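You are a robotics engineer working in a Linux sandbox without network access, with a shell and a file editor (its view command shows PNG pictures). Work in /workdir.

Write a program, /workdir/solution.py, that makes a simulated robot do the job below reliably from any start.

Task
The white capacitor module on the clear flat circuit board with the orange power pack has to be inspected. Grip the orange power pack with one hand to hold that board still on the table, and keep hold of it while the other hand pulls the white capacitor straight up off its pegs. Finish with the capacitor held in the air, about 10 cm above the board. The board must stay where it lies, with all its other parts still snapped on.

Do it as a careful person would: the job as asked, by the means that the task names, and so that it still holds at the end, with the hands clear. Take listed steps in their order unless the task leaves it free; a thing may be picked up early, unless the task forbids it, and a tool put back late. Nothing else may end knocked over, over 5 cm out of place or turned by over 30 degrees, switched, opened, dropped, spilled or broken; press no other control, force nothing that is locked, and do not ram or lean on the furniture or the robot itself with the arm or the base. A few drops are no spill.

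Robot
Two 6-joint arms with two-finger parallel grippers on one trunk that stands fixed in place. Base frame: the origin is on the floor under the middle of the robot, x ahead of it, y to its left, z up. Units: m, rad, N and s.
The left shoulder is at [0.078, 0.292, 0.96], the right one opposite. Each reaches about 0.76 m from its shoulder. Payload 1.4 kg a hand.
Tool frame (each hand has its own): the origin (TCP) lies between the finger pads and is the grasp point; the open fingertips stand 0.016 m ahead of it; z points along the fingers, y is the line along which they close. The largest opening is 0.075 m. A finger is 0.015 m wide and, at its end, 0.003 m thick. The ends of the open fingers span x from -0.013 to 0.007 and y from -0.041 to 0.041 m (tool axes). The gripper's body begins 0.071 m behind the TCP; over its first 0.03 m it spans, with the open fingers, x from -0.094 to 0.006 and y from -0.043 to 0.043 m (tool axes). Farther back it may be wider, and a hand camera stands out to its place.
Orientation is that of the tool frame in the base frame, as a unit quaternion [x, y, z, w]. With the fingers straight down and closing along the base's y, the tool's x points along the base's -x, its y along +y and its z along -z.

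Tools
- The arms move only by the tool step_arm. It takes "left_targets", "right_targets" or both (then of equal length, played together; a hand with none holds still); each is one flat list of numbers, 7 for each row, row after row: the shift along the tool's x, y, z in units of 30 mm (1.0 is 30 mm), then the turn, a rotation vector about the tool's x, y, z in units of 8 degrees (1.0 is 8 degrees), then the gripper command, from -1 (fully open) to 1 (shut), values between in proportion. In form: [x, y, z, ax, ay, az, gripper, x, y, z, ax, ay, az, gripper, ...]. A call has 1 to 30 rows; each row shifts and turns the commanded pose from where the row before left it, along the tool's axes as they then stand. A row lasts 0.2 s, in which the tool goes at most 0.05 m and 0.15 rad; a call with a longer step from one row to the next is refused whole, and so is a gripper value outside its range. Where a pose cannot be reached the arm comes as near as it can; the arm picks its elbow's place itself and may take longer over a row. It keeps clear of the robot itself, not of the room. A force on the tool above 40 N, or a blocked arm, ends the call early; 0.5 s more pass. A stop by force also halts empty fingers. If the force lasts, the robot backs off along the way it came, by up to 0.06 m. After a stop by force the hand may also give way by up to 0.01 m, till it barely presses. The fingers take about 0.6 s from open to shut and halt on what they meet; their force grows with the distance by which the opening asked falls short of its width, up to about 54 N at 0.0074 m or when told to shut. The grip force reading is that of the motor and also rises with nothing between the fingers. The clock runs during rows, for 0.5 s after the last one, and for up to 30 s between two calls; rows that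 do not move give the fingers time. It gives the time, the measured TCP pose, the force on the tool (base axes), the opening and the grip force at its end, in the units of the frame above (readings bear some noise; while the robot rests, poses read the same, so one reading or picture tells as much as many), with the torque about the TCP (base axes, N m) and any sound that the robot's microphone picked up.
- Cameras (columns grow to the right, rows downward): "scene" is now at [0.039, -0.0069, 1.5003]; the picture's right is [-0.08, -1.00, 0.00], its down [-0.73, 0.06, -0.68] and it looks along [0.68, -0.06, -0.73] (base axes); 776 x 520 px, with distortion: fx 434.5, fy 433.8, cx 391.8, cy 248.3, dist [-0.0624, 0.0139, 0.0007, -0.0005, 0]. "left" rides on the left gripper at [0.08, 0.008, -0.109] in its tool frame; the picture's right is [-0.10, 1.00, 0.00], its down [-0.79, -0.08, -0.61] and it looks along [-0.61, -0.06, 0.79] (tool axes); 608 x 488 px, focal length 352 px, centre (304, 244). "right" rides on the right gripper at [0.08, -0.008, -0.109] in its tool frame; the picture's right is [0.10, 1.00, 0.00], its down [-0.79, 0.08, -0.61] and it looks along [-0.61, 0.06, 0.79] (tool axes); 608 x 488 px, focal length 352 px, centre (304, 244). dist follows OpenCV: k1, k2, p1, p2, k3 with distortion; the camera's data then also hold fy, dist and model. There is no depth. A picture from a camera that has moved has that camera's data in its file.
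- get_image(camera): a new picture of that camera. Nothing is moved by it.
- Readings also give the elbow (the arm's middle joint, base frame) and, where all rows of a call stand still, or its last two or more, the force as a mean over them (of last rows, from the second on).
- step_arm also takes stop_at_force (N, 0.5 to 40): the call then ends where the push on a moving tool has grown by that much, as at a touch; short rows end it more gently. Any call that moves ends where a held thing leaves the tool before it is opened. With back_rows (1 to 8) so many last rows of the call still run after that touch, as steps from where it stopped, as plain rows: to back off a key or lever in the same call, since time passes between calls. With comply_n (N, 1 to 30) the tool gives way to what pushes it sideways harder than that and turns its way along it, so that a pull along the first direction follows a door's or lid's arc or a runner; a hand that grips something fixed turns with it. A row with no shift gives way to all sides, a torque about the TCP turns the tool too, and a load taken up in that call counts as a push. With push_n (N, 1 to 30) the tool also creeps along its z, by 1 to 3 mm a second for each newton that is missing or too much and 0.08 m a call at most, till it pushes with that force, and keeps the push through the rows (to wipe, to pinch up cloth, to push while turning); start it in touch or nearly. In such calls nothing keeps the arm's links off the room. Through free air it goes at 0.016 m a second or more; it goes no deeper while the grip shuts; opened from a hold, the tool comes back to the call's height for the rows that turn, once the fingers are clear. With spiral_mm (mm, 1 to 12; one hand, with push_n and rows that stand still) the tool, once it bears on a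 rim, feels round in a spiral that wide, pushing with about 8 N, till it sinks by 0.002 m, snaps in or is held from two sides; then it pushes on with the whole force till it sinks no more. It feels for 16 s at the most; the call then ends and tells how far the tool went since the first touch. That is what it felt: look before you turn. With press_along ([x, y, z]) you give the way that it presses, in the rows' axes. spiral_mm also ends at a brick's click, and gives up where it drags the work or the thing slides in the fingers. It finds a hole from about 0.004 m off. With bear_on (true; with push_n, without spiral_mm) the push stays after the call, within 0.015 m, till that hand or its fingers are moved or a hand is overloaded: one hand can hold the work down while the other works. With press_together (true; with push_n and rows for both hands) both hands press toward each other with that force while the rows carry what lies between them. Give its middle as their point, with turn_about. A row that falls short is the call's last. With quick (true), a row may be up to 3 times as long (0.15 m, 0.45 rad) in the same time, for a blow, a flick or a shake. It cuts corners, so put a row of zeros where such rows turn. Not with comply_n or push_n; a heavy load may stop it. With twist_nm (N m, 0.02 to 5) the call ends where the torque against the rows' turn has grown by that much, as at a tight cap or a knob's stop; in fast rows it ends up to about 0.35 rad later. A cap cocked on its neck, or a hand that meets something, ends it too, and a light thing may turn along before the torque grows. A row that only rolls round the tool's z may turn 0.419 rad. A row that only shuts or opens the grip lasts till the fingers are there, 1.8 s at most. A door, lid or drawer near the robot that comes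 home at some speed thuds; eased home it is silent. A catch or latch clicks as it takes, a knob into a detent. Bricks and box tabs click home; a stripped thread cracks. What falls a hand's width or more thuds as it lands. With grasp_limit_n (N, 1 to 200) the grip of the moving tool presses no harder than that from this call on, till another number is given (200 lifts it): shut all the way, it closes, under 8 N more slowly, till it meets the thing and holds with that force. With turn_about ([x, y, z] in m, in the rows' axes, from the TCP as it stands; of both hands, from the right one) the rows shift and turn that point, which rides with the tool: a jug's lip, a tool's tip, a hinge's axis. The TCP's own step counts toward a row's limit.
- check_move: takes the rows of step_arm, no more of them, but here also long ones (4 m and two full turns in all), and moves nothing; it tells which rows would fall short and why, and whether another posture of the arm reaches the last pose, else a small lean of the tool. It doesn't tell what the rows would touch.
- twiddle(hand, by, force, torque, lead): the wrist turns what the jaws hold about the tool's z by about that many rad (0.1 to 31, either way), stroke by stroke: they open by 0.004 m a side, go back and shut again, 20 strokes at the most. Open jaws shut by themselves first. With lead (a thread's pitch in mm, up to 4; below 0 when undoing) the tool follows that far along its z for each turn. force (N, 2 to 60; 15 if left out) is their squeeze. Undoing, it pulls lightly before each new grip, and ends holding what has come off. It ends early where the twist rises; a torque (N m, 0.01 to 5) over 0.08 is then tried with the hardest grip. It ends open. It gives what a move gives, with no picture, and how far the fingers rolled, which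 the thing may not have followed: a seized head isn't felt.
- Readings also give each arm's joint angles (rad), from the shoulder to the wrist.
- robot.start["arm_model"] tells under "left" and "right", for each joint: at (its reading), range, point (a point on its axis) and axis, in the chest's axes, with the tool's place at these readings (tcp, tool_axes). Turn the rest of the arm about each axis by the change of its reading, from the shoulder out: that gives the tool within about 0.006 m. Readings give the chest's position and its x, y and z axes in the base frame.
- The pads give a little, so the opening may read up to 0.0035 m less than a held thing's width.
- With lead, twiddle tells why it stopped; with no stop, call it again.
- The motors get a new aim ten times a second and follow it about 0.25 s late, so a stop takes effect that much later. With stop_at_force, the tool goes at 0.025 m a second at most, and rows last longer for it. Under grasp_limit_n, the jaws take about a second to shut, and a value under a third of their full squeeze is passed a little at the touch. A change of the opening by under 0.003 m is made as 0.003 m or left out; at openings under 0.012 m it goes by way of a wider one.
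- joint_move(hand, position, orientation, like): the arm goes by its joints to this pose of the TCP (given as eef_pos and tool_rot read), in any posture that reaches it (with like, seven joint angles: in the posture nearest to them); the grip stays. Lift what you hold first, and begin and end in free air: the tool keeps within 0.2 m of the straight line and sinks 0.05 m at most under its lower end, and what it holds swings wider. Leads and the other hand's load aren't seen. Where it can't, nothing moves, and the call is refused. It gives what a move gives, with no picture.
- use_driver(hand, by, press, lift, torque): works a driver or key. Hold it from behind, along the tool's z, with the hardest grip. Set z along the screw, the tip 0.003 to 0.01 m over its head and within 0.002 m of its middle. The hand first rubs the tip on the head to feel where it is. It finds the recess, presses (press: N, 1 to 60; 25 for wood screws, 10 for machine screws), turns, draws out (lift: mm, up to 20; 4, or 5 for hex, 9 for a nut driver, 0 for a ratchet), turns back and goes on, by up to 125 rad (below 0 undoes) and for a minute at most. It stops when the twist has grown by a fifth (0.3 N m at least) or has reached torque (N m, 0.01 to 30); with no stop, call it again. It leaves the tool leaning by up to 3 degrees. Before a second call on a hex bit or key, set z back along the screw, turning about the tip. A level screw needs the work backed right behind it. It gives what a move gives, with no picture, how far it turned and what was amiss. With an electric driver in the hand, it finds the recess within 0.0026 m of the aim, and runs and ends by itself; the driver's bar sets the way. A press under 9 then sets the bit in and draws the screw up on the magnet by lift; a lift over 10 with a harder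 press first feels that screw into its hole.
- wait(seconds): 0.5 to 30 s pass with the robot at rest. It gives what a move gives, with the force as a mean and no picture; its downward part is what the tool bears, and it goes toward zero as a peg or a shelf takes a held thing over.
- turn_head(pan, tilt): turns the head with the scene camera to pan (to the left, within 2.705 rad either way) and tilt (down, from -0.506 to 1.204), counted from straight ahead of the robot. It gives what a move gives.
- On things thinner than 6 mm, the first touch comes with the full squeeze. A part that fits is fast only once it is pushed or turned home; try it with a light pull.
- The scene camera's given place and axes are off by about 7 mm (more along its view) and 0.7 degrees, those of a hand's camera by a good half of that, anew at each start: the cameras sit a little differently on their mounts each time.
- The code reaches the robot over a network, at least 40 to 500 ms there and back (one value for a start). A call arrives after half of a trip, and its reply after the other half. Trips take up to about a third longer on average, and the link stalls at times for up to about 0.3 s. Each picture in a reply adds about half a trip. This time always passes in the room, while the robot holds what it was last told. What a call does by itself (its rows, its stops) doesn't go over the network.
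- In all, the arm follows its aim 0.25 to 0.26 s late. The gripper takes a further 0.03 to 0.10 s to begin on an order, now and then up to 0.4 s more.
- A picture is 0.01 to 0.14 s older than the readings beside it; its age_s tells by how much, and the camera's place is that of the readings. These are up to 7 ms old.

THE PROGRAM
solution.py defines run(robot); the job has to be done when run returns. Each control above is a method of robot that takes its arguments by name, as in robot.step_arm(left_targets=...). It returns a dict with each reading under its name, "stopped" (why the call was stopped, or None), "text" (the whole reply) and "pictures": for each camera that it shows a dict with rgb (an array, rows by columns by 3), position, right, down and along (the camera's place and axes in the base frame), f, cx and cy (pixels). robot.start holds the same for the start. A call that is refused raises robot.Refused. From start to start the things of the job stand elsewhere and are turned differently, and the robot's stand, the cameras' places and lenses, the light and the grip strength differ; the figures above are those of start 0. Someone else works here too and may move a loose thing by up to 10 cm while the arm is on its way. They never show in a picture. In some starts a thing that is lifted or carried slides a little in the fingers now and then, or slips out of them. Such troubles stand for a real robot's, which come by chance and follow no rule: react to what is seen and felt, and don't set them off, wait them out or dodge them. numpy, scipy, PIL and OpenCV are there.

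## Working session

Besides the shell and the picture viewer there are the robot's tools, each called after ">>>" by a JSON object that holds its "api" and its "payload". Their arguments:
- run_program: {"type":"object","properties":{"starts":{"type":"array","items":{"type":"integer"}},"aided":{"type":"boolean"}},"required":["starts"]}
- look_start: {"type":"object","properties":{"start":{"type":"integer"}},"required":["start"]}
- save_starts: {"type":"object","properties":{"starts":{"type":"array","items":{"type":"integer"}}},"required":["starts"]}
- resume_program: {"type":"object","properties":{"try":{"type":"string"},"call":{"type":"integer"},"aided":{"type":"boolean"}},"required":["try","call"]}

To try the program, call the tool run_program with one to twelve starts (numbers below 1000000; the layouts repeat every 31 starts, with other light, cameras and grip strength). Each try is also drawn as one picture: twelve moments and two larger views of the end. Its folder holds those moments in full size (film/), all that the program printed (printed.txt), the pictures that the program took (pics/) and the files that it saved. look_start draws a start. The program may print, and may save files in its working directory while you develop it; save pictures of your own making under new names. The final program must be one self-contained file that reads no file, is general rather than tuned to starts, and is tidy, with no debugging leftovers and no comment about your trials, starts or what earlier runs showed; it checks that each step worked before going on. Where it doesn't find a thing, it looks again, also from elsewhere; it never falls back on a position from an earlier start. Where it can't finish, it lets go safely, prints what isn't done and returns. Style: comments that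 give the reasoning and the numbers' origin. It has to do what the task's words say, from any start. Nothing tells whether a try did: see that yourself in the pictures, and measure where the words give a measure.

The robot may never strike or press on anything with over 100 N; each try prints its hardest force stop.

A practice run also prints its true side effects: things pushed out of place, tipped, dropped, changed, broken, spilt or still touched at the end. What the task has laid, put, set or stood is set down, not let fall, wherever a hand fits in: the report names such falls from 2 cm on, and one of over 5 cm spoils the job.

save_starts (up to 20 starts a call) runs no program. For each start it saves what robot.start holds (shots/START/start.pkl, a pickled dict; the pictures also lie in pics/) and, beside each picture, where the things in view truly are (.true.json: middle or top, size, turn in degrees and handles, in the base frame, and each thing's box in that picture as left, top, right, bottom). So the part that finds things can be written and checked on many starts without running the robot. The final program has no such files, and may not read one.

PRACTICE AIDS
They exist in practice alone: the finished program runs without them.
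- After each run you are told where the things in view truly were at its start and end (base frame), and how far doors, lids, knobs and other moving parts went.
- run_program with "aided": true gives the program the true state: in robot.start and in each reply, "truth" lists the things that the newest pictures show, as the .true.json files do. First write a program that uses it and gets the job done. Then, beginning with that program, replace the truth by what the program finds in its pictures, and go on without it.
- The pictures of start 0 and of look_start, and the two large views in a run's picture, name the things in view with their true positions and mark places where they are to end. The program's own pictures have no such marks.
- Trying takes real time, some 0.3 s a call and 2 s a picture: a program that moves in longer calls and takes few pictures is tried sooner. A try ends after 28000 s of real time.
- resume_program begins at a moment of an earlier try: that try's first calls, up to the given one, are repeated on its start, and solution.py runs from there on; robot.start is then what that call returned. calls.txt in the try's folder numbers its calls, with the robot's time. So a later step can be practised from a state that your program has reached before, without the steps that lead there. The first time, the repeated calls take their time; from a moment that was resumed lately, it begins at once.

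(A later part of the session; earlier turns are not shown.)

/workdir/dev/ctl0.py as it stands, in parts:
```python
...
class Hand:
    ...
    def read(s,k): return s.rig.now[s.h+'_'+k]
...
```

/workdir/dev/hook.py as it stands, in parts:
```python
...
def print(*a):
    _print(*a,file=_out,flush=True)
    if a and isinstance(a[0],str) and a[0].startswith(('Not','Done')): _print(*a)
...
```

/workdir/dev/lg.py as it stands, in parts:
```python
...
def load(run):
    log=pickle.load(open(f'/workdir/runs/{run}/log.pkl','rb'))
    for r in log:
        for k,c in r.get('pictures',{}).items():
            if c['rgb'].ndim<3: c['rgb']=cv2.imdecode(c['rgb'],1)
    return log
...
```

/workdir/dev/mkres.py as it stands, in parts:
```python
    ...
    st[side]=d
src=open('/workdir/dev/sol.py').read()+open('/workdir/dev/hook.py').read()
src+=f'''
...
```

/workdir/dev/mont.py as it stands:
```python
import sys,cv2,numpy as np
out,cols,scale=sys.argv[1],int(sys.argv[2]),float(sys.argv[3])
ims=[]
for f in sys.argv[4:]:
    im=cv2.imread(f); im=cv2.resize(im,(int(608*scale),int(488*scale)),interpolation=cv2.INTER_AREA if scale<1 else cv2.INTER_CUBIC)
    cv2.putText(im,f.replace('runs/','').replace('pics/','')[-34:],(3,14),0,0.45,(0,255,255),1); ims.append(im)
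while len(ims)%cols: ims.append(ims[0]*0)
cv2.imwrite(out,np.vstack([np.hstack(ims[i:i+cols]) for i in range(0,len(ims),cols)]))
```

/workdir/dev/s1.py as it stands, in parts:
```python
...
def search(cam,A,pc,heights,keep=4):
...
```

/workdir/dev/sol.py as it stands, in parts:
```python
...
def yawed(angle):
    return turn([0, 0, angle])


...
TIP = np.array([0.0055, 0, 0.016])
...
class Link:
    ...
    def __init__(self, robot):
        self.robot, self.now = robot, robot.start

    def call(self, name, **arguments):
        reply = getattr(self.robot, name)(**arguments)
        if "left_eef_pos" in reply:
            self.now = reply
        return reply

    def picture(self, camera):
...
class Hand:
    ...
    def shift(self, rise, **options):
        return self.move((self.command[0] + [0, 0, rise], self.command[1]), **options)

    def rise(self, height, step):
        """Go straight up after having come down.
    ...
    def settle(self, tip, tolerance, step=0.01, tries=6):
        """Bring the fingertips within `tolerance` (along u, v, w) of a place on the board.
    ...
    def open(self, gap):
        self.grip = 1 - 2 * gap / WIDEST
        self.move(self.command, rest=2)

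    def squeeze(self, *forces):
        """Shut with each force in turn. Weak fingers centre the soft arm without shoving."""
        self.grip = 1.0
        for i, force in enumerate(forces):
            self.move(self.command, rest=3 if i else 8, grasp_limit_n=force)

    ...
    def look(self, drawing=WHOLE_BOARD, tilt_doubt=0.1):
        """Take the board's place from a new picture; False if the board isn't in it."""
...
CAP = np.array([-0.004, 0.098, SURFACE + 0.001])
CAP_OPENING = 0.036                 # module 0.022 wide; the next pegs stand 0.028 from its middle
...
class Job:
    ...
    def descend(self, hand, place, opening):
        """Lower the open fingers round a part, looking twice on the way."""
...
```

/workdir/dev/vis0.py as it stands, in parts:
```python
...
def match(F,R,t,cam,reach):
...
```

```bash
cd /workdir && cat > dev/closing2.py <<'E'
import sys,glob,re
for d in sorted(glob.glob(sys.argv[1])):
    L=open(d+'/trace.txt').read().split('\n')
    L2=[l for l in L if re.match(r'\d+ L ',l) or '!!' in l or 'lean left' in l]
    for i,l in enumerate(L2):
        m=re.search(r'gap ([\d.]+)',l)
        if m and float(m.group(1))<30:
            print('==',d,[x for x in L2[:i] if 'lean' in x][-1], 'POP' if 'pop' in L2[i-1] else '')
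            j=i-1
            if '!!' in L2[j]: j-=1
            for x in L2[j-1:i+2]:
                if '!!' not in x: print(x[:100])
            break
E
python3 dev/closing2.py 'runs/015_*'
```

```text
== runs/015_start40    lean left 14 
23 L tip [-3.  98.8  6.9] lag [ 1.2 -2.3  6.5] F [ 0.1 -0.7  1.7] gap 35.9 0.1  t 35.4
24 L tip [-2.6 99.   5.1] lag [ 1.5 -2.  10.7] F [ 0.8 -0.4  3.7] gap 35.9 0.0  t 36.9
25 L tip [-1.4 98.2  5. ] lag [ 2.8 -2.3 10.6] F [ 0.8 -0.8  3.5] gap 22.2 5.4  t 40.3
26 L tip [-1.4 98.2  5. ] lag [ 2.8 -2.3 10.6] F [-0.2 -0.7  3. ] gap 21.5 17.6  t 41.8
== runs/015_start41    lean left 18 POP
25 L tip [-3.6 97.9  6.3] lag [ 1.  -3.3  6.6] F [ 0.  -0.3  1.6] gap 35.9 0.1  t 48.3
26 L tip [-3.5 97.8  5.6] lag [ 1.1 -3.4 11.9] F [-1.1 -1.2  3.4] gap 35.9 0.1  t 50.0
27 L tip [-2.1 98.4  5.5] lag [ 2.2 -2.4 11.8] F [-2.9  0.2  3.4] gap 21.9 7.2  t 53.8
28 L tip [-2.  98.5  5.5] lag [ 2.2 -2.3 11.8] F [-2.5  0.7  3.7] gap 21.6 19.1  t 55.5
== runs/015_start42    lean left 14 
27 L tip [-3.1 98.2  5.8] lag [ 1.7 -1.7  7.6] F [ 0.9 -0.1  1.7] gap 36.0 0.1  t 37.9
28 L tip [-3.1 98.5  4.3] lag [ 1.6 -1.4 12.1] F [ 4.3 -1.8  5.7] gap 35.8 0.1  t 39.2
29 L tip [-2.5 97.   4.5] lag [ 2.6 -2.5 12.3] F [-1.2  0.7  3.7] gap 22.1 6.1  t 42.4
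30 L tip [-2.3 97.3  4.5] lag [ 2.7 -2.1 12.3] F [-0.3 -0.1  5.1] gap 21.5 16.9  t 43.8
== runs/015_start43    lean left 22 POP
23 L tip [-4.2 98.5  6.4] lag [ 1.2 -1.4  7.8] F [-0.8 -0.2  2.1] gap 36.0 0.1  t 39.2
24 L tip [-3.9 98.3  5.2] lag [ 1.5 -1.4 12.6] F [ 1.9 -2.4  4.6] gap 36.0 0.3  t 40.7
25 L tip [-3.6 98.3  5. ] lag [ 1.8 -1.3 12.4] F [-2.3  1.   2.6] gap 21.9 8.7  t 44.3
26 L tip [-3.6 98.3  5. ] lag [ 1.8 -1.3 12.4] F [-3.6  0.6  3.9] gap 21.6 18.4  t 45.9
== runs/015_start44    lean left 20 POP
23 L tip [-4.  98.   6.3] lag [ 1.1 -1.1  7.3] F [-0.7 -1.   1.2] gap 36.0 0.0  t 39.4
24 L tip [-3.8 98.1  4.9] lag [ 1.3 -0.9 11.9] F [-2.   0.4  3.6] gap 36.0 0.4  t 41.0
25 L tip [-3.  97.6  5.2] lag [ 2.1 -1.  12.2] F [-4.5  2.7  2.8] gap 22.1 6.2  t 44.5
26 L tip [-3.  97.6  5.2] lag [ 2.1 -1.  12.2] F [-5.   2.   2.4] gap 21.4 16.8  t 46.0
== runs/015_start45    lean left 18 POP
25 L tip [-3.1 97.3  6. ] lag [ 3.2 -2.1 10.3] F [0. 0. 2.] gap 36.0 0.0  t 36.0
26 L tip [-2.3 97.9  5.1] lag [ 3.8 -1.3 15.4] F [0.  0.6 5.2] gap 36.0 0.0  t 37.4
27 L tip [-0.7 96.7  5.3] lag [ 5.5 -1.9 15.6] F [-0.8  0.4  4.9] gap 22.0 8.7  t 41.0
28 L tip [-0.6 96.8  5.3] lag [ 5.6 -1.8 15.6] F [-1.5  0.1  3.7] gap 21.6 18.5  t 42.4
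== runs/015_start46    lean left 18 POP
25 L tip [-2.7 97.7  6.2] lag [ 1.4 -1.9  7. ] F [ 0.2 -0.3  2.3] gap 35.9 0.2  t 36.4
26 L tip [-2.8 97.7  5. ] lag [ 1.3 -1.9 11.8] F [-0.2 -0.8  3.9] gap 35.9 0.2  t 37.8
27 L tip [-1.9 97.1  5. ] lag [ 2.3 -2.1 11.8] F [0.1 0.4 4.2] gap 21.9 7.0  t 41.2
28 L tip [-1.8 97.4  5. ] lag [ 2.3 -1.8 11.8] F [-0.8  0.6  4.6] gap 21.6 18.0  t 42.5
== runs/015_start47    lean left 18 POP
23 L tip [-3.1 98.   5.7] lag [ 2.1 -1.   7.1] F [-0.8 -0.7  1.8] gap 36.0 0.1  t 44.0
24 L tip [-3.2 98.1  4.6] lag [ 2.  -0.9 12. ] F [ 2.8 -1.   5.4] gap 36.0 0.1  t 45.8
25 L tip [-2.2 98.1  4.6] lag [ 2.8 -0.6 12. ] F [-1.4  0.   2.8] gap 22.0 8.0  t 49.5
26 L tip [-2.4 97.8  4.6] lag [ 2.7 -0.9 12. ] F [-1.9  0.8  3.9] gap 21.5 15.8  t 51.2
== runs/015_start48    lean left 20 
24 L tip [-3.5 97.   4.7] lag [ 3.8 -1.4  6.6] F [ 4.  -1.2  2.3] gap 35.9 0.0  t 44.8
25 L tip [-3.6 96.4  4.1] lag [ 3.8 -2.  12. ] F [ 4.7 -1.1  5.8] gap 35.9 0.2  t 46.5
26 L tip [-2.2 97.   4. ] lag [ 4.7 -1.  11.9] F [-0.9  1.   3.8] gap 22.1 4.1  t 50.1
27 L tip [-1.8 97.5  4.2] lag [ 4.9 -0.3 12.1] F [ 2.4 -1.3  4.4] gap 21.4 17.2  t 51.8
== runs/015_start49    lean left 16 POP
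24 L tip [-4.  97.1  6.1] lag [ 2.1 -0.5  6.7] F [0.4 0.  1.9] gap 36.0 0.1  t 38.0
25 L tip [-3.6 97.2  5.5] lag [ 2.4 -0.3 12.1] F [1.3 0.7 4.8] gap 36.0 0.5  t 39.5
26 L tip [-2.9 98.   5.5] lag [ 2.8  0.6 12.1] F [1.8 0.1 4.4] gap 22.0 9.4  t 43.0
27 L tip [-2.9 97.9  5.5] lag [ 2.8  0.5 12.1] F [3.8 0.  3.8] gap 21.7 19.7  t 44.5
== runs/015_start50    lean left 16 POP
45 L tip [-3.5 97.   6.7] lag [ 2.2 -0.7  6.6] F [-1.   0.6  2.4] gap 36.0 0.1  t 61.6
46 L tip [-3.7 97.1  5.2] lag [ 2.  -0.6 11.1] F [-0.6 -0.4  3.3] gap 36.0 0.0  t 63.0
47 L tip [-2.4 97.5  5.3] lag [ 2.9  0.2 11.2] F [ 3.2 -1.4  4.5] gap 22.2 4.3  t 66.4
48 L tip [-3.  96.9  5.1] lag [ 2.6 -0.6 11. ] F [ 4.5 -0.8  4.3] gap 21.6 15.9  t 68.1
== runs/015_start51    lean left 24 
25 L tip [-3.7 98.4  5.8] lag [2.6 0.  8.3] F [-0.9  0.1  1.4] gap 35.8 0.0  t 47.6
26 L tip [-3.6 97.9  5. ] lag [ 2.8 -0.4 13.5] F [2.9 0.8 5.4] gap 35.8 0.1  t 49.3
27 L tip [-0.9 97.8  5.1] lag [ 5.2  0.4 13.6] F [-1.5  0.3  4.3] gap 22.1 4.1  t 52.8
28 L tip [-1.  97.6  5.1] lag [ 5.2  0.2 13.6] F [-0.7  0.   3.7] gap 21.4 16.1  t 54.4
```

```bash
cd /workdir && python3 dev/mont.py /tmp/m.png 2 1 runs/015_start43/pics/027_left.png runs/015_start43/pics/038_left.png runs/015_start43/pics/041_left.png runs/015_start43/pics/014_right.png
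```

```text
(no output)
```

View /tmp/m.png

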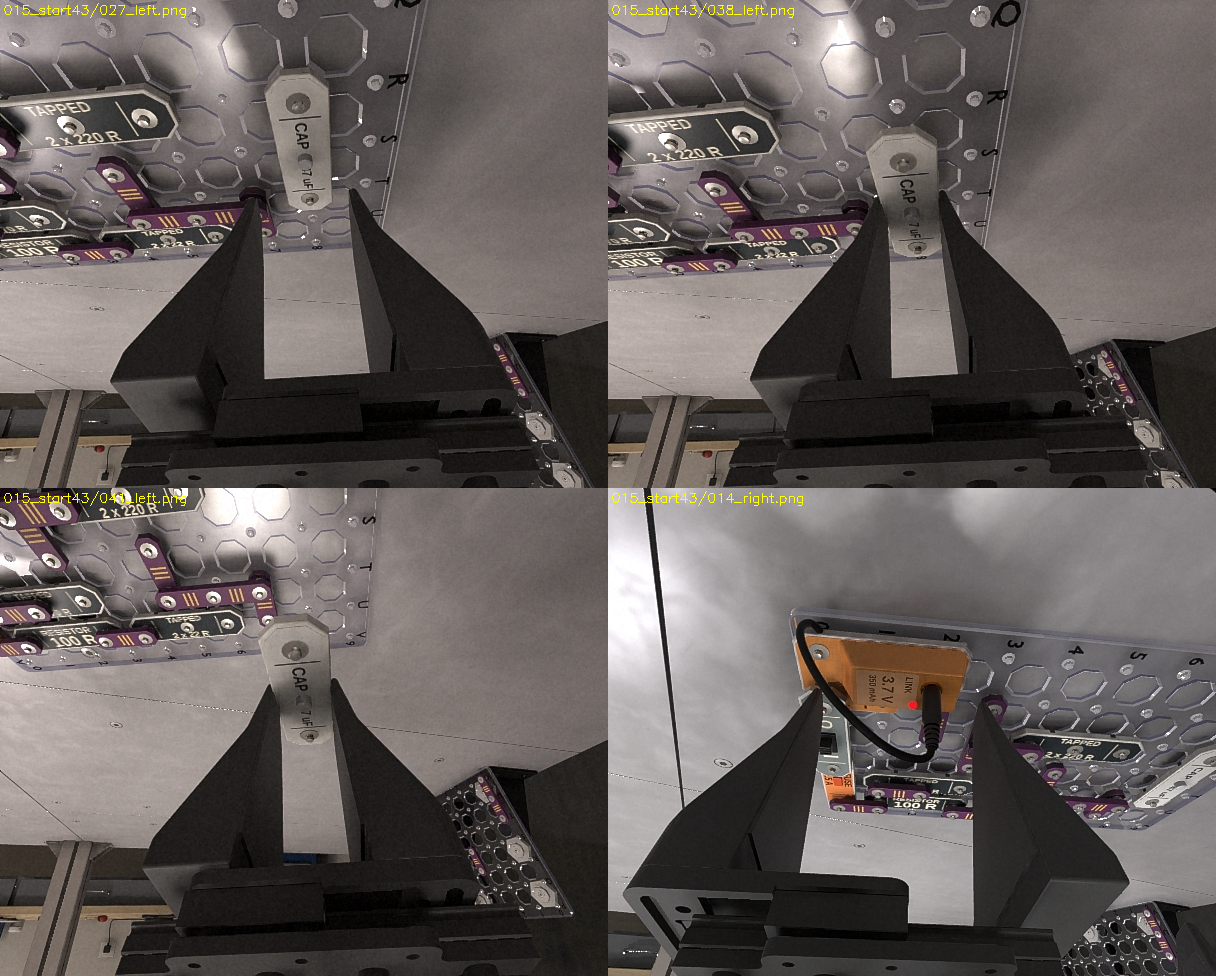

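```bash
cd /workdir && python3 - <<'E'
s=open('dev/sol.py').read()
s=s.replace('''        self.robot, self.now = robot, robot.start

    def call(self, name, **arguments):
        reply = getattr(self.robot, name)(**arguments)
''','''        self.robot, self.now = robot, robot.start
        self.pops = 0                           # parts heard coming off their snaps

    def call(self, name, **arguments):
        reply = getattr(self.robot, name)(**arguments)
        self.pops += sum(line.count("pop") for line in reply["text"].splitlines()
                         if line.startswith("heard"))
''')
open('dev/sol.py','w').write(s)
E
cat > dev/e2.py <<'E'
_TRUTH=True
def resnap(job):
    h=job.puller
    h.open(0.036); h.rise(0.02,step=0.005)
    h.open(0.012)
    h.look(tilt_doubt=0.01)
    h.settle(np.array([0.014,0.098,0.016]),[0.003,0.002,0.003],step=0.004,tries=3)
    for k in range(5):
        h.shift(-0.015,step=0.003,rest=1)
        if 'click' in job.link.now['text']: break
    h.shift(0.015*(k+1),step=0.006)
    h.rise(0.02,step=0.005); h.open(0.036)
def exp(job):
    h=job.puller
    h.squeeze(6,20)
    print('pops',job.link.pops)
    resnap(job)
    job.descend(h,CAP,CAP_OPENING)
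    h.shift(-0.006,step=0.002)
    h.squeeze(6,20,200)
    h.rise(0.02,step=0.003)
    print('pops',job.link.pops)
E
python3 dev/mkres.py 015_start47 24 dev/e2.py
```

```text
(no output)
```

>>> {"api": "resume_program", "payload": {"try": "015_start47", "call": 24, "aided": true}}

```text
start 47: the program ran to its end; ended at 112 s after 32 calls; force stops 0; side effects: power pack is still touched; picture: runs/020_start47/film.png
truly, at the start (base frame, m): power pack middle [0.508, -0.066, 0.816], turned 20.0 degrees; capacitor module middle [0.506, 0.142, 0.81], turned 20.0 degrees; lead middle [0.488, -0.085, 0.843]; jack plug middle [0.491, -0.05, 0.835], turned 20.0 degrees; tapped resistor middle [0.509, 0.054, 0.81], turned 20.0 degrees; short link middle [0.524, -0.03, 0.81], turned 20.0 degrees; main switch middle [0.554, -0.079, 0.824], slid to 0.0 (shut 0.0, open 0.006); short link middle [0.523, 0.014, 0.817], turned 20.0 degrees; upper medium link middle [0.552, 0.099, 0.817], turned 20.0 degrees; slide switch module middle [0.557, -0.078, 0.817], turned 20.0 degrees; short link middle [0.556, 0.13, 0.81], turned 20.0 degrees; short link middle [0.548, 0.068, 0.81], turned 20.0 degrees; circuit board middle [0.54, 0.05, 0.804], turned 20.0 degrees; lower medium link middle [0.528, 0.001, 0.81], turned 20.0 degrees; tapped resistor middle [0.588, 0.082, 0.81], turned 20.0 degrees; short link middle [0.595, -0.019, 0.817], turned 20.0 degrees
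truly, at the end (base frame, m): power pack middle [0.51, -0.066, 0.816], turned 20.0 degrees; capacitor module middle [0.509, 0.142, 0.827], turned 20.0 degrees; jack plug middle [0.492, -0.05, 0.835], turned 20.0 degrees; lead middle [0.489, -0.085, 0.843]; short link middle [0.526, -0.03, 0.81], turned 20.0 degrees; short link middle [0.557, 0.13, 0.81], turned 20.0 degrees; upper medium link middle [0.553, 0.099, 0.817], turned 20.0 degrees; slide switch module middle [0.558, -0.078, 0.817], turned 20.0 degrees; lower medium link middle [0.53, 0.001, 0.81], turned 20.0 degrees; short link middle [0.525, 0.014, 0.817], turned 20.0 degrees; short link middle [0.55, 0.068, 0.81], turned 20.0 degrees; tapped resistor middle [0.51, 0.054, 0.81], turned 20.0 degrees; circuit board middle [0.541, 0.05, 0.804], turned 20.0 degrees; tapped resistor middle [0.589, 0.082, 0.81], turned 20.0 degrees; short link middle [0.597, -0.019, 0.817], turned 20.0 degrees; tapped resistor middle [0.592, -0.006, 0.81], turned 20.0 degrees
truly, parts that move: main switch slides from 0 (shut) to 6 (open) mm: 0 at the start, 0 to 0 on the way, -0 at the end
```

```bash
cd /workdir && cut -c1-150 runs/020_start47/trace.txt
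```

```text
   !! 1 ['heard: pop']
1 L tip [-2.2 98.1  4.6] lag [ 2.8 -0.6 12. ] F [-0.8  0.4  3.8] gap 22.0 7.7  t 49.5
       [('capac', [0.507, 0.143, 0.811], 19.0, 2), ('circu', [0.54, 0.05, 0.804], 20.0, 0), ('power', [0.509, -0.066, 0.816], 20.0, 0)]
2 L tip [-2.4 97.8  4.6] lag [ 2.7 -0.9 12. ] F [-2.3  1.   3.8] gap 21.5 15.7  t 51.2
       [('capac', [0.507, 0.143, 0.811], 19.0, 2), ('circu', [0.54, 0.05, 0.804], 20.0, 0), ('power', [0.509, -0.066, 0.816], 20.0, 0)]
pops 1
3 L tip [-1.4 95.4  5.8] lag [ 4.3 -2.7 13.2] F [ 0.5 -1.   0.3] gap 35.7 0.1  t 53.4
       [('capac', [0.507, 0.143, 0.81], 19.0, 0), ('circu', [0.54, 0.05, 0.804], 20.0, 0), ('power', [0.509, -0.066, 0.816], 20.0, 0)]
4 L tip [ 0.7 92.6 11.2] lag [-1.6  0.8 -7.8] F [ 8.  -3.5 -1.2] gap 35.7 0.1  t 55.9
       [('capac', [0.507, 0.143, 0.81], 19.0, 0), ('circu', [0.54, 0.05, 0.804], 20.0, 0), ('power', [0.509, -0.066, 0.816], 20.0, 0)]
5 L tip [-0.5 92.7 30.6] lag [-2.8  0.5 -8.4] F [ 5.1 -1.5 -2.4] gap 35.7 0.1  t 57.8
       [('capac', [0.507, 0.143, 0.81], 19.0, 0), ('circu', [0.54, 0.05, 0.804], 20.0, 0), ('power', [0.509, -0.066, 0.816], 20.0, 0)]
6 L tip [-0.2 92.5 32.8] lag [-2.5  0.4 -6.2] F [ 2.5 -0.9 -2.5] gap 11.6 0.0  t 60.6
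       [('capac', [0.507, 0.143, 0.81], 19.0, 0), ('circu', [0.54, 0.05, 0.804], 20.0, 0), ('power', [0.509, -0.066, 0.816], 20.0, 0)]
   7 L look True [(19, 0.79)] cal [  84.6    9.  -113.5] tip [ 0.4 93.9 31.5] o [538.3  48.7 800.7] yaw 18.8 sag [1.5 0.2 0. ]
8 L tip [15.6 93.5 25.4] lag [-0.2 -2.9  2.7] F [-9.3  2.3 -0.4] gap 11.6 0.0  t 63.8
       [('capac', [0.507, 0.143, 0.81], 19.0, 0), ('circu', [0.54, 0.05, 0.804], 20.0, 0), ('power', [0.509, -0.066, 0.816], 20.0, 0)]
9 L tip [14.2 97.4 15.8] lag [ 0.2 -3.4  2.5] F [-2.1 -0.5  0.4] gap 11.6 0.0  t 65.4
       [('capac', [0.507, 0.143, 0.81], 19.0, 0), ('circu', [0.54, 0.05, 0.804], 20.0, 0), ('power', [0.509, -0.066, 0.816], 20.0, 0)]
10 L tip [15.4 97.  10.9] lag [ 1.3 -3.4 12.6] F [-2.8 -0.2  2.7] gap 11.6 0.1  t 67.7
       [('capac', [0.507, 0.143, 0.81], 19.0, 0), ('circu', [0.541, 0.05, 0.804], 20.0, 0), ('power', [0.509, -0.066, 0.816], 20.0, 0)]
11 L tip [15.7 96.9 10. ] lag [ 1.7 -3.4 26.7] F [ 1.8 -2.9 10. ] gap 11.6 0.0  t 70.1
       [('capac', [0.507, 0.143, 0.81], 19.0, 0), ('circu', [0.541, 0.05, 0.804], 20.0, 0), ('power', [0.509, -0.066, 0.816], 20.0, 0)]
12 L tip [15.8 96.5  8.8] lag [ 1.8 -3.7 40.6] F [ 0.7 -0.5 15.6] gap 11.6 0.0  t 72.4
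       [('capac', [0.508, 0.143, 0.81], 19.0, 0), ('circu', [0.541, 0.05, 0.804], 20.0, 0), ('power', [0.509, -0.066, 0.816], 20.0, 0)]
13 L tip [15.9 96.4  7.7] lag [ 1.9 -3.8 54.5] F [-2.7 -0.5 18.9] gap 11.6 0.1  t 74.7
       [('capac', [0.508, 0.143, 0.81], 19.0, 0), ('circu', [0.541, 0.05, 0.804], 20.0, 0), ('power', [0.509, -0.066, 0.816], 20.0, 0)]
14 L tip [16.1 96.5  7. ] lag [ 2.1 -3.6 68.8] F [-8.1  1.3 23.5] gap 11.6 0.0  t 77.0
       [('capac', [0.508, 0.143, 0.81], 19.0, 0), ('circu', [0.541, 0.05, 0.804], 20.0, 0), ('power', [0.509, -0.066, 0.816], 20.0, 0)]
15 L tip [15.  97.6 17.8] lag [ 0.9 -3.   4.5] F [-5.8  1.8 -0.9] gap 11.6 0.1  t 80.7
       [('capac', [0.508, 0.143, 0.81], 19.0, 0), ('circu', [0.541, 0.05, 0.804], 20.0, 0), ('power', [0.51, -0.066, 0.816], 20.0, 0)]
16 L tip [15.6 94.3 19.5] lag [ 0.6  0.1 -2.7] F [-0.1  0.5  0. ] gap 11.6 0.1  t 82.3
       [('capac', [0.508, 0.143, 0.81], 19.0, 0), ('circu', [0.541, 0.05, 0.804], 20.0, 0), ('power', [0.51, -0.066, 0.816], 20.0, 0)]
17 L tip [14.6 95.7 32.3] lag [ -0.6   1.  -10. ] F [-0.1  0.8 -2.6] gap 11.6 0.0  t 84.2
       [('capac', [0.508, 0.143, 0.81], 19.0, 0), ('circu', [0.541, 0.05, 0.804], 20.0, 0), ('power', [0.51, -0.066, 0.816], 20.0, 0)]
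18 L tip [14.7 95.  33.7] lag [-0.3  0.4 -8.6] F [ 2.8 -1.  -0.8] gap 35.7 0.1  t 85.8
       [('capac', [0.508, 0.143, 0.81], 19.0, 0), ('circu', [0.541, 0.05, 0.804], 20.0, 0), ('power', [0.51, -0.066, 0.816], 20.0, 0)]
19 L tip [-0.1 94.7 50.1] lag [ 4.8 -1.8 -4.9] F [ 5. -1.  0.] gap 35.7 0.0  t 87.8
       [('capac', [0.508, 0.143, 0.81], 19.0, 0), ('power', [0.51, -0.066, 0.816], 20.0, 0)]
   20 L look True [(22, 0.85)] cal [  84.6    9.  -113.5] tip [-0.6 95.5 49.7] o [538.6  48.5 800.9] yaw 18.5 sag [ 1.6 -0.   0. ]
21 L tip [-8.5 99.8 30.1] lag [ 0.1 -1.2 -4.9] F [ 6.  -1.9 -0.4] gap 35.7 0.0  t 90.6
       [('capac', [0.508, 0.143, 0.81], 19.0, 0), ('circu', [0.541, 0.05, 0.804], 20.0, 0), ('power', [0.51, -0.066, 0.816], 20.0, 0)]
   22 L look True [(16, 0.67)] cal [  84.6    9.  -113.5] tip [ -7.9 100.5  30.2] o [538.4  48.2 800.8] yaw 18.7 sag [1.7 0.1 0. ]
23 L tip [-1.6 95.9 15.8] lag [ 2.5 -1.7  4.9] F [ 0.  -0.1  1.1] gap 35.7 0.1  t 94.0
       [('capac', [0.508, 0.143, 0.81], 19.0, 0), ('circu', [0.541, 0.05, 0.804], 20.0, 0), ('power', [0.51, -0.066, 0.816], 20.0, 0)]
24 L tip [-5.1 98.6  4.2] lag [ 1.3 -1.6  3.1] F [-3.4  1.3  0.3] gap 35.7 0.2  t 95.6
       [('capac', [0.508, 0.143, 0.81], 19.0, 0), ('circu', [0.541, 0.05, 0.804], 20.0, 0), ('power', [0.51, -0.066, 0.816], 20.0, 0)]
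25 L tip [-4.7 99.3  4.5] lag [ 0.6 -0.7  2.1] F [-3.6  0.1  1.7] gap 35.7 0.1  t 96.9
       [('capac', [0.508, 0.143, 0.81], 19.0, 0), ('circu', [0.541, 0.05, 0.804], 20.0, 0), ('power', [0.51, -0.066, 0.816], 20.0, 0)]
26 L tip [-4.4 98.8  4.9] lag [ 0.4 -0.3  1.5] F [-4.7  2.3  0. ] gap 35.7 0.0  t 98.2
       [('capac', [0.508, 0.143, 0.81], 19.0, 0), ('circu', [0.541, 0.05, 0.804], 20.0, 0), ('power', [0.51, -0.066, 0.816], 20.0, 0)]
27 L tip [-2.3 97.4  4.4] lag [ 2.7 -0.9  7. ] F [-2.7  0.5  1. ] gap 35.7 0.0  t 99.9
       [('capac', [0.508, 0.143, 0.81], 19.0, 0), ('circu', [0.541, 0.05, 0.804], 20.0, 0), ('power', [0.51, -0.066, 0.816], 20.0, 0)]
28 L tip [-2.3 97.8  4.3] lag [ 2.6 -0.6  6.9] F [-0.1 -0.3  1.8] gap 22.0 6.4  t 103.8
       [('capac', [0.508, 0.142, 0.811], 20.0, 0), ('circu', [0.541, 0.05, 0.804], 20.0, 0), ('power', [0.51, -0.066, 0.816], 20.0, 0)]
29 L tip [-2.5 97.5  4.3] lag [ 2.5 -1.   6.9] F [-1.8  1.3 -0.3] gap 21.5 16.0  t 105.5
       [('capac', [0.508, 0.142, 0.811], 20.0, 0), ('circu', [0.541, 0.05, 0.804], 20.0, 0), ('power', [0.51, -0.066, 0.816], 20.0, 0)]
30 L tip [-2.3 97.7  4.3] lag [ 2.6 -0.7  6.9] F [-1.8  0.4  3.2] gap 21.2 51.3  t 107.1
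       [('capac', [0.508, 0.142, 0.811], 20.0, 0), ('circu', [0.541, 0.05, 0.804], 20.0, 0), ('power', [0.51, -0.066, 0.816], 20.0, 0)]
31 L tip [ 0.3 95.7 10.4] lag [ 0.4 -0.4 -0.8] F [ 3.1 -0.8 -0.8] gap 21.2 51.4  t 109.0
       [('capac', [0.511, 0.142, 0.817], 20.0, 0), ('circu', [0.541, 0.05, 0.804], 20.0, 0), ('power', [0.51, -0.066, 0.816], 20.0, 0)]
32 L tip [-1.4 97.  20.7] lag [ -1.4   0.1 -10.5] F [ 0.1  0.1 -2.7] gap 21.2 50.9  t 111.4
       [('capac', [0.509, 0.142, 0.827], 20.0, 1), ('circu', [0.541, 0.05, 0.804], 20.0, 0), ('power', [0.51, -0.066, 0.816], 20.0, 0)]
pops 1
```

```bash
cd /workdir && cat > dev/ori.py <<'E'
import sys,glob,pickle
sys.path.insert(0,'/workdir/dev')
from sol import *
np.set_printoptions(precision=1, suppress=True, linewidth=200)
for pat in sys.argv[1:]:
  for d in sorted(glob.glob(pat)):
    log=pickle.load(open(d+'/log.pkl','rb')); s=None; prev=None
    for i,r in enumerate(log):
        if 'state' in r and r['args']['camera']=='left': s=r['state']
        if r.get('name')=='step_arm' and 'left_targets' in r['args']:
            if r['left_finger_gap']<0.03 and s:
                def ori(q):
                    R=yawed(s['yaw']).T@s['sag']@Rotation.from_quat(q['left_tool_rot']).as_matrix(); y=R[:,1]
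                    tip=yawed(s['yaw']).T@(np.array(q['left_eef_pos'])-s['origin'])+R@TIP
                    return np.array([np.degrees(y[2]),np.degrees(-y[0]),np.degrees(np.arcsin(R[0,2]))]),tip*1e3
                tr=[(t['yaw'],t['tilt']) for t in r.get('truth',[]) if t['name']=='capacitor module']
                last=[(t['yaw'],t['tilt']) for q in log[i:] for t in q.get('truth',[]) if t['name']=='capacitor module'][-1:]
                print(d[5:],'POP' if 'pop' in r['text'] else '   ','roll,yaw,lean',ori(prev)[0],ori(r)[0],'tip',ori(prev)[1],ori(r)[1],r['left_gripper_force'],tr,last)
                break
            prev=r
E
python3 dev/ori.py 'runs/015_*' 'runs/014_*'
```

```text
015_start40     roll,yaw,lean [ 0.3 -0.1 14.2] [ 0.  -0.1 14.3] tip [-2.6 99.   5.1] [-1.4 98.2  5. ] 5.4 [] []
015_start41 POP roll,yaw,lean [-0.1 -0.1 17.8] [ 0.  -0.3 18.1] tip [-3.5 97.8  5.6] [-2.1 98.4  5.5] 7.2 [] []
015_start42     roll,yaw,lean [-0.  -0.2 13.7] [-0.6 -0.2 14.1] tip [-3.1 98.5  4.3] [-2.5 97.   4.5] 6.1 [] []
015_start43 POP roll,yaw,lean [-0.1  0.1 21.9] [-0.2 -0.2 21.8] tip [-3.9 98.3  5.2] [-3.6 98.3  5. ] 8.7 [] []
015_start44 POP roll,yaw,lean [-0.   0.  19.9] [-0.2  0.3 20. ] tip [-3.8 98.1  4.9] [-3.  97.6  5.2] 6.2 [] []
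015_start45 POP roll,yaw,lean [ 0.1  0.1 17.6] [-0.1  0.1 18.2] tip [-2.3 97.9  5.1] [-0.7 96.7  5.3] 8.7 [] []
015_start46 POP roll,yaw,lean [-0.1 -0.2 18.2] [-0.6 -0.4 18.3] tip [-2.8 97.7  5. ] [-1.9 97.1  5. ] 7.0 [] []
015_start47 POP roll,yaw,lean [-0.5 -0.2 18. ] [-0.5 -0.3 18.4] tip [-3.2 98.1  4.6] [-2.2 98.1  4.6] 8.0 [] []
015_start48     roll,yaw,lean [-0.   0.1 20.2] [-0.   0.2 20.8] tip [-3.6 96.4  4.1] [-2.2 97.   4. ] 4.1 [] []
015_start49 POP roll,yaw,lean [ 0.1 -0.2 16. ] [ 0.3 -0.3 16.3] tip [-3.6 97.2  5.5] [-2.9 98.   5.5] 9.4 [] []
015_start50 POP roll,yaw,lean [-0.3 -0.1 15.8] [-0.3 -0.2 16.1] tip [-3.7 97.1  5.2] [-2.4 97.5  5.3] 4.3 [] []
015_start51     roll,yaw,lean [ 0.3  0.1 23.9] [ 0.2  0.1 24.5] tip [-3.6 97.9  5. ] [-0.9 97.8  5.1] 4.1 [] []
014_start31 POP roll,yaw,lean [-0.2  0.  15.8] [-0.4 -0.1 15.6] tip [-2.4 98.4  7.4] [-3.7 97.6  4.7] 9.2 [(20.0, 2)] [(20.0, 2)]
014_start32 POP roll,yaw,lean [ 0.1  0.2 14.1] [ 0.1  0.4 14.1] tip [-2.2 97.9  6.9] [-2.4 98.   5.2] 9.4 [(20.0, 0)] [(21.0, 1)]
014_start33 POP roll,yaw,lean [-0.1 -0.2 17.6] [-0.  -0.4 17.6] tip [-3.8 98.3  7.1] [-3.7 98.1  6.2] 9.7 [(20.0, 0)] [(21.0, 0)]
014_start34 POP roll,yaw,lean [-0.4 -0.2 16.1] [-0.2 -0.1 15.6] tip [-4.2 98.3  7.4] [-5.6 98.4  3.9] 9.1 [(20.0, 0)] [(20.0, 1)]
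014_start36 POP roll,yaw,lean [-0.2 -0.2 14. ] [-0.1 -0.3 13.6] tip [-4.6 98.5  6.4] [-5.6 98.3  4.4] 9.3 [(20.0, 0)] [(20.0, 0)]
014_start37     roll,yaw,lean [ 0.  -0.1 18.1] [ 0.2 -0.3 17.9] tip [-2.8 97.5  7.3] [-3.3 98.1  5.3] 9.6 [(20.0, 0)] [(20.0, 0)]
014_start38 POP roll,yaw,lean [-0.1 -0.4 23.8] [-0.5 -0.2 24. ] tip [-3.3 98.4  7.4] [-3.  96.8  5.9] 8.9 [(20.0, 0)] [(20.0, 1)]
014_start39 POP roll,yaw,lean [-0.2 -0.  18. ] [ 0.2  0.2 17.9] tip [-4.  98.1  7.5] [-4.6 97.8  5.7] 9.9 [(20.0, 0)] [(20.0, 1)]
```

```bash
cd /workdir && grep -v "^   *\[" runs/014_start34/trace.txt | grep -B3 -A4 "pop" | cut -c1-130; ls runs; for r in 009_start1 010_start35 011_start1 012_start35 013_start35; do echo == $r; cat runs/$r/printed.txt | cut -c1-150 | head -14; done
```

```text
27 L tip [-3.  96.9 32.3] lag [ 2.2 -2.1  7.4] F [-1.2 -0.3  1.5] gap 36.0 0.0  t 42.0
   28 L look True [(14, 0.58)] cal True tip [-2.8 97.  32. ] o [542.4  50.2 801.9] yaw 20.9 sag [ 1.8  1.1 -0. ]
29 L tip [-4.2 98.3  7.4] lag [ 2.  -1.9  7.6] F [-0.7 -0.5  1.2] gap 36.0 0.0  t 44.9
   !! 30 ['heard: pop']
30 L tip [-5.6 98.4  3.9] lag [ 0.8 -2.3  4.1] F [-4.2  1.4  0.2] gap 21.8 9.1  t 48.4
31 L tip [-5.6 98.4  3.9] lag [ 0.8 -2.3  4.1] F [-6.1  1.8 -0.6] gap 21.5 19.2  t 50.0
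32 L tip [-5.6 98.5  3.9] lag [ 0.8 -2.2  4.1] F [-5.5  0.4  0. ] gap 21.2 49.9  t 51.6
33 L tip [-6.5 97.5  4.7] lag [-1.3  1.  -3.3] F [ 1.3 -0.6 -0.9] gap 21.2 50.2  t 52.9
003_start0
004_start4
005_start0
006_start0
007_start0
007_start1
007_start21
008_start1
008_start22
008_start35
009_start1
010_start35
011_start1
012_start35
013_start35
014_start31
014_start32
014_start33
014_start34
014_start36
014_start37
014_start38
014_start39
015_start40
015_start41
015_start42
015_start43
015_start44
015_start45
015_start46
015_start47
015_start48
015_start49
015_start50
015_start51
016_start51
017_start45
018_start42
019_start50
020_start47
== 009_start1
{} [0.5065, 0.1896, 0.8237] [-2.3, 0.1, 2.2] 0.027 0.2 [] 33.1
{'grasp_limit_n': 1} [0.5067, 0.1895, 0.8238] [-1.9, 0.0, 2.0] 0.0218 5.6 ['heard: pop'] 35.1
{'grasp_limit_n': 1} [0.5067, 0.1895, 0.8238] [-2.1, 1.2, 2.1] 0.0218 5.3 [] 36.6
{'grasp_limit_n': 2} [0.5067, 0.1895, 0.8238] [-2.7, 0.4, 2.3] 0.0218 5.3 [] 38.2
{'grasp_limit_n': 3} [0.5067, 0.1895, 0.8238] [-2.1, 0.1, 1.8] 0.0218 4.8 [] 39.8
{'grasp_limit_n': 4} [0.5068, 0.1895, 0.8238] [-2.4, 1.0, 2.2] 0.0218 4.8 [] 41.5
{'grasp_limit_n': 6} [0.5068, 0.1895, 0.8238] [-0.9, 0.7, 2.0] 0.0218 5.4 [] 43.2
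{'grasp_limit_n': 10} [0.5067, 0.1892, 0.8238] [-2.6, 1.3, 1.6] 0.0218 9.9 [] 44.8
{'grasp_limit_n': 20} [0.5067, 0.1891, 0.8237] [-2.1, 1.8, 1.5] 0.0215 21.0 [] 46.4
{'grasp_limit_n': 200} [0.5068, 0.1895, 0.8237] [-2.6, 1.5, 1.2] 0.0211 55.1 [] 47.9
== 010_start35
{} [0.5063, 0.0807, 0.8274] [-4.8, 2.9, 0.9] 0.0271 0.3 [] 30.0
{'grasp_limit_n': 1} [0.5065, 0.0787, 0.8274] [4.2, -2.6, 1.3] 0.0221 4.7 ['heard: pop'] 32.7
{'grasp_limit_n': 1} [0.5064, 0.0797, 0.8274] [2.5, -1.4, 2.0] 0.0221 5.3 [] 34.3
{'grasp_limit_n': 2} [0.5064, 0.0797, 0.8274] [1.6, -0.5, 2.1] 0.0221 4.5 [] 35.9
{'grasp_limit_n': 3} [0.5064, 0.0797, 0.8274] [2.3, -1.4, 2.0] 0.0221 4.4 [] 37.5
{'grasp_limit_n': 4} [0.5064, 0.0797, 0.8274] [2.2, -0.3, 2.2] 0.0221 5.3 [] 39.0
{'grasp_limit_n': 6} [0.5065, 0.0797, 0.8274] [1.6, -1.1, 2.2] 0.0221 5.3 [] 40.6
{'grasp_limit_n': 10} [0.5067, 0.0802, 0.8274] [1.1, -0.6, 2.3] 0.0218 8.8 [] 42.2
{'grasp_limit_n': 20} [0.5069, 0.081, 0.8273] [1.1, -1.4, 2.0] 0.0215 18.7 [] 43.8
{'grasp_limit_n': 200} [0.5068, 0.0808, 0.8273] [1.8, -0.5, 2.2] 0.0211 48.6 [] 45.4
== 011_start1
{} [0.5065, 0.1896, 0.8237] [-2.3, 0.1, 2.2] 0.0281 0.2 [] 33.1 [0.25, 0.747, 0.0, 1.412, 0.738, 1.737, 0.599]
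{} [0.5067, 0.1902, 0.8239] [0.7, 0.0, 1.8] 0.0252 0.1 [] 34.4 [0.248, 0.747, 0.0, 1.412, 0.738, 1.735, 0.599]
{} [0.5072, 0.1899, 0.8238] [-3.4, 0.4, 2.4] 0.0281 0.2 [] 35.2 [0.248, 0.747, 0.0, 1.412, 0.735, 1.733, 0.597]
{} [0.5069, 0.1894, 0.8238] [-2.2, 0.7, 1.3] 0.0241 0.7 [] 36.4 [0.25, 0.747, 0.0, 1.412, 0.737, 1.737, 0.599]
{} [0.5071, 0.1896, 0.8238] [-3.9, 0.7, 1.0] 0.027 0.1 [] 37.7 [0.248, 0.747, 0.0, 1.412, 0.735, 1.733, 0.599]
{} [0.507, 0.1894, 0.8239] [-3.1, 0.4, 2.0] 0.0229 0.1 [] 38.9 [0.248, 0.747, 0.0, 1.412, 0.737, 1.735, 0.599]
{} [0.507, 0.1888, 0.8238] [-1.8, 0.3, 1.4] 0.027 0.1 [] 39.8 [0.25, 0.747, 0.0, 1.412, 0.735, 1.733, 0.599]
{} [0.507, 0.1893, 0.8238] [-1.4, 0.1, 2.3] 0.0222 1.6 [] 41.2 [0.248, 0.747, 0.0, 1.412, 0.735, 1.733, 0.599]
{} [0.507, 0.1889, 0.8238] [-2.8, -0.8, 1.5] 0.0263 0.0 [] 42.5 [0.25, 0.749, 0.0, 1.412, 0.735, 1.733, 0.599]
{} [0.507, 0.1892, 0.8239] [-1.9, 0.1, 2.1] 0.0222 4.3 [] 43.9 [0.248, 0.749, 0.0, 1.41, 0.735, 1.733, 0.597]
{} [0.507, 0.1888, 0.8238] [-2.4, 0.6, 1.4] 0.0252 0.0 [] 45.2 [0.25, 0.749, 0.0, 1.41, 0.735, 1.733, 0.599]
{} [0.507, 0.1886, 0.8245] [-0.3, 1.1, 0.3] 0.0211 56.0 [] 47.4 [0.25, 0.747, 0.0, 1.41, 0.737, 1.733, 0.597]
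{} [0.507, 0.1886, 0.8243] [-0.3, 0.0, 1.2] 0.0241 0.0 [] 48.9 [0.25, 0.747, 0.0, 1.41, 0.737, 1.733, 0.597]
{'grasp_limit_n': 6} [0.507, 0.1885, 0.8244] [-0.1, -0.2, -0.2] 0.0218 9.1 [] 50.6 [0.25, 0.747, 0.0, 1.41, 0.737, 1.733, 0.597]
== 012_start35
{} [0.5063, 0.0807, 0.8274] [-4.8, 2.9, 0.9] 0.0281 0.3 [] 30.0 [0.464, 0.822, 0.0, 1.272, 0.752, 1.787, 0.815]
{} [0.5063, 0.0809, 0.8274] [-3.1, 1.0, 1.4] 0.0251 0.0 [] 31.9 [0.464, 0.824, 0.0, 1.271, 0.754, 1.787, 0.815]
{} [0.5069, 0.0803, 0.8275] [-0.4, 1.8, 1.3] 0.0281 0.1 [] 33.1 [0.466, 0.824, 0.0, 1.271, 0.75, 1.787, 0.815]
{} [0.5069, 0.0806, 0.8275] [0.6, -0.7, 3.2] 0.0241 0.1 [] 34.5 [0.464, 0.824, 0.0, 1.271, 0.75, 1.787, 0.815]
{} [0.5078, 0.0799, 0.8275] [0.6, -0.7, 1.1] 0.0271 0.1 [] 35.3 [0.464, 0.824, 0.0, 1.271, 0.747, 1.785, 0.815]
{} [0.5069, 0.0805, 0.8272] [-3.1, 1.2, 1.0] 0.0231 0.1 [] 36.5 [0.466, 0.824, 0.0, 1.271, 0.75, 1.791, 0.815]
{} [0.5079, 0.0802, 0.8274] [-3.2, 1.5, 0.6] 0.0271 0.0 [] 37.4 [0.466, 0.824, 0.0, 1.271, 0.747, 1.789, 0.815]
{} [0.5075, 0.0804, 0.8274] [-3.5, 1.4, 1.1] 0.0224 1.6 [] 38.6 [0.466, 0.824, 0.0, 1.271, 0.749, 1.791, 0.815]
{} [0.5075, 0.0801, 0.8273] [-4.5, 3.7, 0.2] 0.0264 0.1 [] 39.9 [0.466, 0.826, 0.0, 1.269, 0.75, 1.789, 0.815]
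{} [0.5074, 0.0805, 0.8274] [-5.0, 2.8, 0.4] 0.0221 3.7 [] 41.2 [0.466, 0.826, 0.0, 1.267, 0.754, 1.789, 0.815]
{} [0.5078, 0.0802, 0.8274] [1.5, -1.2, 1.5] 0.0251 0.1 [] 42.5 [0.466, 0.826, 0.0, 1.267, 0.752, 1.791, 0.815]
{} [0.507, 0.0807, 0.8273] [-3.5, 0.7, 0.5] 0.0221 4.6 ['heard: pop'] 43.9 [0.466, 0.826, 0.0, 1.267, 0.756, 1.791, 0.815]
{} [0.508, 0.0802, 0.8274] [0.0, -1.1, 1.8] 0.0251 0.0 [] 45.3 [0.466, 0.826, 0.0, 1.267, 0.75, 1.789, 0.815]
{'grasp_limit_n': 6} [0.5073, 0.0808, 0.8274] [0.3, -0.8, 1.0] 0.0221 4.8 [] 47.3 [0.466, 0.826, 0.0, 1.267, 0.754, 1.791, 0.815]
== 013_start35
[0.5063, 0.0807, 0.8274] [-4.8, 2.9, 0.9] 0.0261 0.3 [] [0.506, 0.092, 0.81]
[0.5067, 0.081, 0.8277] [2.0, -1.7, 0.9] 0.0261 0.0 [] [0.507, 0.092, 0.81]
[0.507, 0.0815, 0.8274] [5.2, -2.9, 2.3] 0.0261 0.2 [] [0.507, 0.092, 0.81]
[0.5069, 0.0817, 0.8275] [4.4, -3.2, 2.2] 0.0257 0.0 [] [0.507, 0.092, 0.81]
[0.5068, 0.082, 0.8277] [3.8, -3.4, 3.1] 0.0257 0.1 [] [0.507, 0.092, 0.81]
[0.5066, 0.0821, 0.8282] [4.2, -5.2, 1.8] 0.0257 0.1 [] [0.507, 0.092, 0.81]
[0.5065, 0.0823, 0.8283] [3.2, -3.5, 2.8] 0.0257 0.0 [] [0.507, 0.092, 0.81]
[0.5065, 0.0826, 0.8285] [3.8, -3.8, 1.8] 0.0257 0.0 [] [0.507, 0.092, 0.81]
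[0.5065, 0.0832, 0.8287] [4.5, -5.0, 2.5] 0.0257 0.0 [] [0.507, 0.092, 0.81]
```

```bash
cd /workdir && cat > dev/e3.py <<'E'
_TRUTH=False
def exp(job):
    h=job.puller
    job.holder.shift(0.010,step=0.002); job.holder.open(0.064); job.holder.rise(0.004,0.002)
    h.squeeze(6,20,200)
    _print('pops',job.link.pops)
E
python3 dev/mkres.py 015_start47 24 dev/e3.py
```

```text
(no output)
```

>>> {"api": "resume_program", "payload": {"try": "015_start47", "call": 24}}

```text
start 47: the program ran to its end; ended at 60 s after 7 calls; force stops 0; side effects: none; picture: runs/021_start47/film.png
truly, at the start (base frame, m): power pack middle [0.508, -0.066, 0.816], turned 20.0 degrees; capacitor module middle [0.506, 0.142, 0.81], turned 20.0 degrees; lead middle [0.488, -0.085, 0.843]; jack plug middle [0.491, -0.05, 0.835], turned 20.0 degrees; tapped resistor middle [0.509, 0.054, 0.81], turned 20.0 degrees; short link middle [0.524, -0.03, 0.81], turned 20.0 degrees; main switch middle [0.554, -0.079, 0.824], slid to 0.0 (shut 0.0, open 0.006); short link middle [0.523, 0.014, 0.817], turned 20.0 degrees; upper medium link middle [0.552, 0.099, 0.817], turned 20.0 degrees; slide switch module middle [0.557, -0.078, 0.817], turned 20.0 degrees; short link middle [0.556, 0.13, 0.81], turned 20.0 degrees; short link middle [0.548, 0.068, 0.81], turned 20.0 degrees; circuit board middle [0.54, 0.05, 0.804], turned 20.0 degrees; lower medium link middle [0.528, 0.001, 0.81], turned 20.0 degrees; tapped resistor middle [0.588, 0.082, 0.81], turned 20.0 degrees; short link middle [0.595, -0.019, 0.817], turned 20.0 degrees
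truly, at the end (base frame, m): power pack middle [0.509, -0.066, 0.816], turned 20.0 degrees; capacitor module middle [0.507, 0.143, 0.81], turned 20.0 degrees; jack plug middle [0.491, -0.05, 0.835], turned 20.0 degrees; lead middle [0.488, -0.085, 0.843]; short link middle [0.525, -0.03, 0.81], turned 20.0 degrees; short link middle [0.556, 0.13, 0.81], turned 20.0 degrees; main switch middle [0.555, -0.079, 0.824], slid to 0.0 (shut 0.0, open 0.006); upper medium link middle [0.553, 0.099, 0.817], turned 20.0 degrees; slide switch module middle [0.557, -0.078, 0.817], turned 20.0 degrees; lower medium link middle [0.529, 0.001, 0.81], turned 20.0 degrees; short link middle [0.524, 0.014, 0.817], turned 20.0 degrees; short link middle [0.549, 0.068, 0.81], turned 20.0 degrees; tapped resistor middle [0.51, 0.054, 0.81], turned 20.0 degrees; circuit board middle [0.541, 0.05, 0.804], turned 20.0 degrees; tapped resistor middle [0.589, 0.082, 0.81], turned 20.0 degrees; short link middle [0.596, -0.019, 0.817], turned 20.0 degrees
truly, parts that move: main switch slides from 0 (shut) to 6 (open) mm: 0 at the start, 0 to 0 on the way, 0 at the end
pops 1
```

```bash
cd /workdir && cut -c1-130 runs/021_start47/trace.txt | tail -5;  python3 dev/mkres.py 015_start43 24 dev/e3.py
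```

```text
4 R tip [-83.8 -90.4  14.4] lag [-2.9 -1.  -8. ] F [ 1.   0.8 -1.2] gap 64.1 0.1  t 52.8
   !! 5 ['heard: pop']
5 L tip [-2.4 97.8  4.7] lag [ 2.7 -0.9 12.1] F [-0.6  0.9  3.3] gap 22.0 6.5  t 56.4
6 L tip [-2.4 97.7  4.8] lag [ 2.8 -1.  12.2] F [ 3.2 -0.7  2.4] gap 21.5 15.7  t 58.1
7 L tip [-2.3 97.8  4.7] lag [ 2.8 -0.9 12.1] F [-1.2 -0.2  3.7] gap 21.2 52.9  t 59.8
```

>>> {"api": "resume_program", "payload": {"try": "015_start43", "call": 24}}

```text
start 43: the program ran to its end; ended at 54 s after 7 calls; force stops 0; side effects: none; picture: runs/022_start43/film.png
truly, at the start (base frame, m): power pack middle [0.508, -0.116, 0.816], turned 20.0 degrees; capacitor module middle [0.506, 0.092, 0.81], turned 20.0 degrees; lead middle [0.488, -0.135, 0.843]; jack plug middle [0.491, -0.1, 0.835], turned 20.0 degrees; tapped resistor middle [0.509, 0.004, 0.81], turned 20.0 degrees; upper medium link middle [0.552, 0.049, 0.817], turned 20.0 degrees; short link middle [0.556, 0.08, 0.81], turned 20.0 degrees; short link middle [0.524, -0.08, 0.81], turned 20.0 degrees; short link middle [0.523, -0.036, 0.817], turned 20.0 degrees; short link middle [0.548, 0.018, 0.81], turned 20.0 degrees; main switch middle [0.554, -0.129, 0.824], slid to 0.0 (shut 0.0, open 0.006); circuit board middle [0.54, 0.0, 0.804], turned 20.0 degrees; lower medium link middle [0.528, -0.049, 0.81], turned 20.0 degrees; slide switch module middle [0.557, -0.128, 0.817], turned 20.0 degrees; tapped resistor middle [0.588, 0.032, 0.81], turned 20.0 degrees; short link middle [0.602, -0.007, 0.817], turned 20.0 degrees
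truly, at the end (base frame, m): power pack middle [0.509, -0.117, 0.816], turned 20.0 degrees; capacitor module middle [0.507, 0.091, 0.81], turned 21.0 degrees; jack plug middle [0.492, -0.1, 0.835], turned 20.0 degrees; lead middle [0.489, -0.136, 0.843]; short link middle [0.525, -0.081, 0.81], turned 20.0 degrees; short link middle [0.556, 0.08, 0.81], turned 20.0 degrees; upper medium link middle [0.553, 0.049, 0.817], turned 20.0 degrees; main switch middle [0.555, -0.129, 0.824], slid to 0.0 (shut 0.0, open 0.006); slide switch module middle [0.558, -0.128, 0.817], turned 20.0 degrees; lower medium link middle [0.529, -0.05, 0.81], turned 20.0 degrees; short link middle [0.524, -0.036, 0.817], turned 20.0 degrees; short link middle [0.549, 0.017, 0.81], turned 20.0 degrees; tapped resistor middle [0.51, 0.003, 0.81], turned 20.0 degrees; circuit board middle [0.541, 0.0, 0.804], turned 20.0 degrees; tapped resistor middle [0.588, 0.032, 0.81], turned 20.0 degrees; short link middle [0.596, -0.07, 0.817], turned 20.0 degrees
truly, parts that move: main switch slides from 0 (shut) to 6 (open) mm: 0 at the start, 0 to 0 on the way, 0 at the end
pops 1
```

```bash
cd /workdir && cut -c1-130 runs/022_start43/trace.txt | tail -5
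```

```text
   !! 5 ['heard: pop']
5 L tip [-2.5 97.4  5.3] lag [ 3.  -1.7 12.7] F [ 0.3 -1.3  3.3] gap 21.9 8.0  t 50.4
6 L tip [-2.5 97.4  5.3] lag [ 3.1 -1.7 12.7] F [ 0.5 -1.8  4.4] gap 21.6 18.2  t 51.9
   !! 7 ['heard: snap']
7 L tip [-2.6 97.6  5.4] lag [ 2.9 -1.5 12.8] F [ 0.9 -1.5  4.6] gap 21.3 50.1  t 53.5
```

```bash
cd /workdir && cat > dev/e4.py <<'E'
_TRUTH=False
def exp(job):
    h=job.puller
    h.squeeze(200)
    h.rise(0.01,0.002)
E
python3 dev/mkres.py 015_start47 24 dev/e4.py
```

```text
(no output)
```

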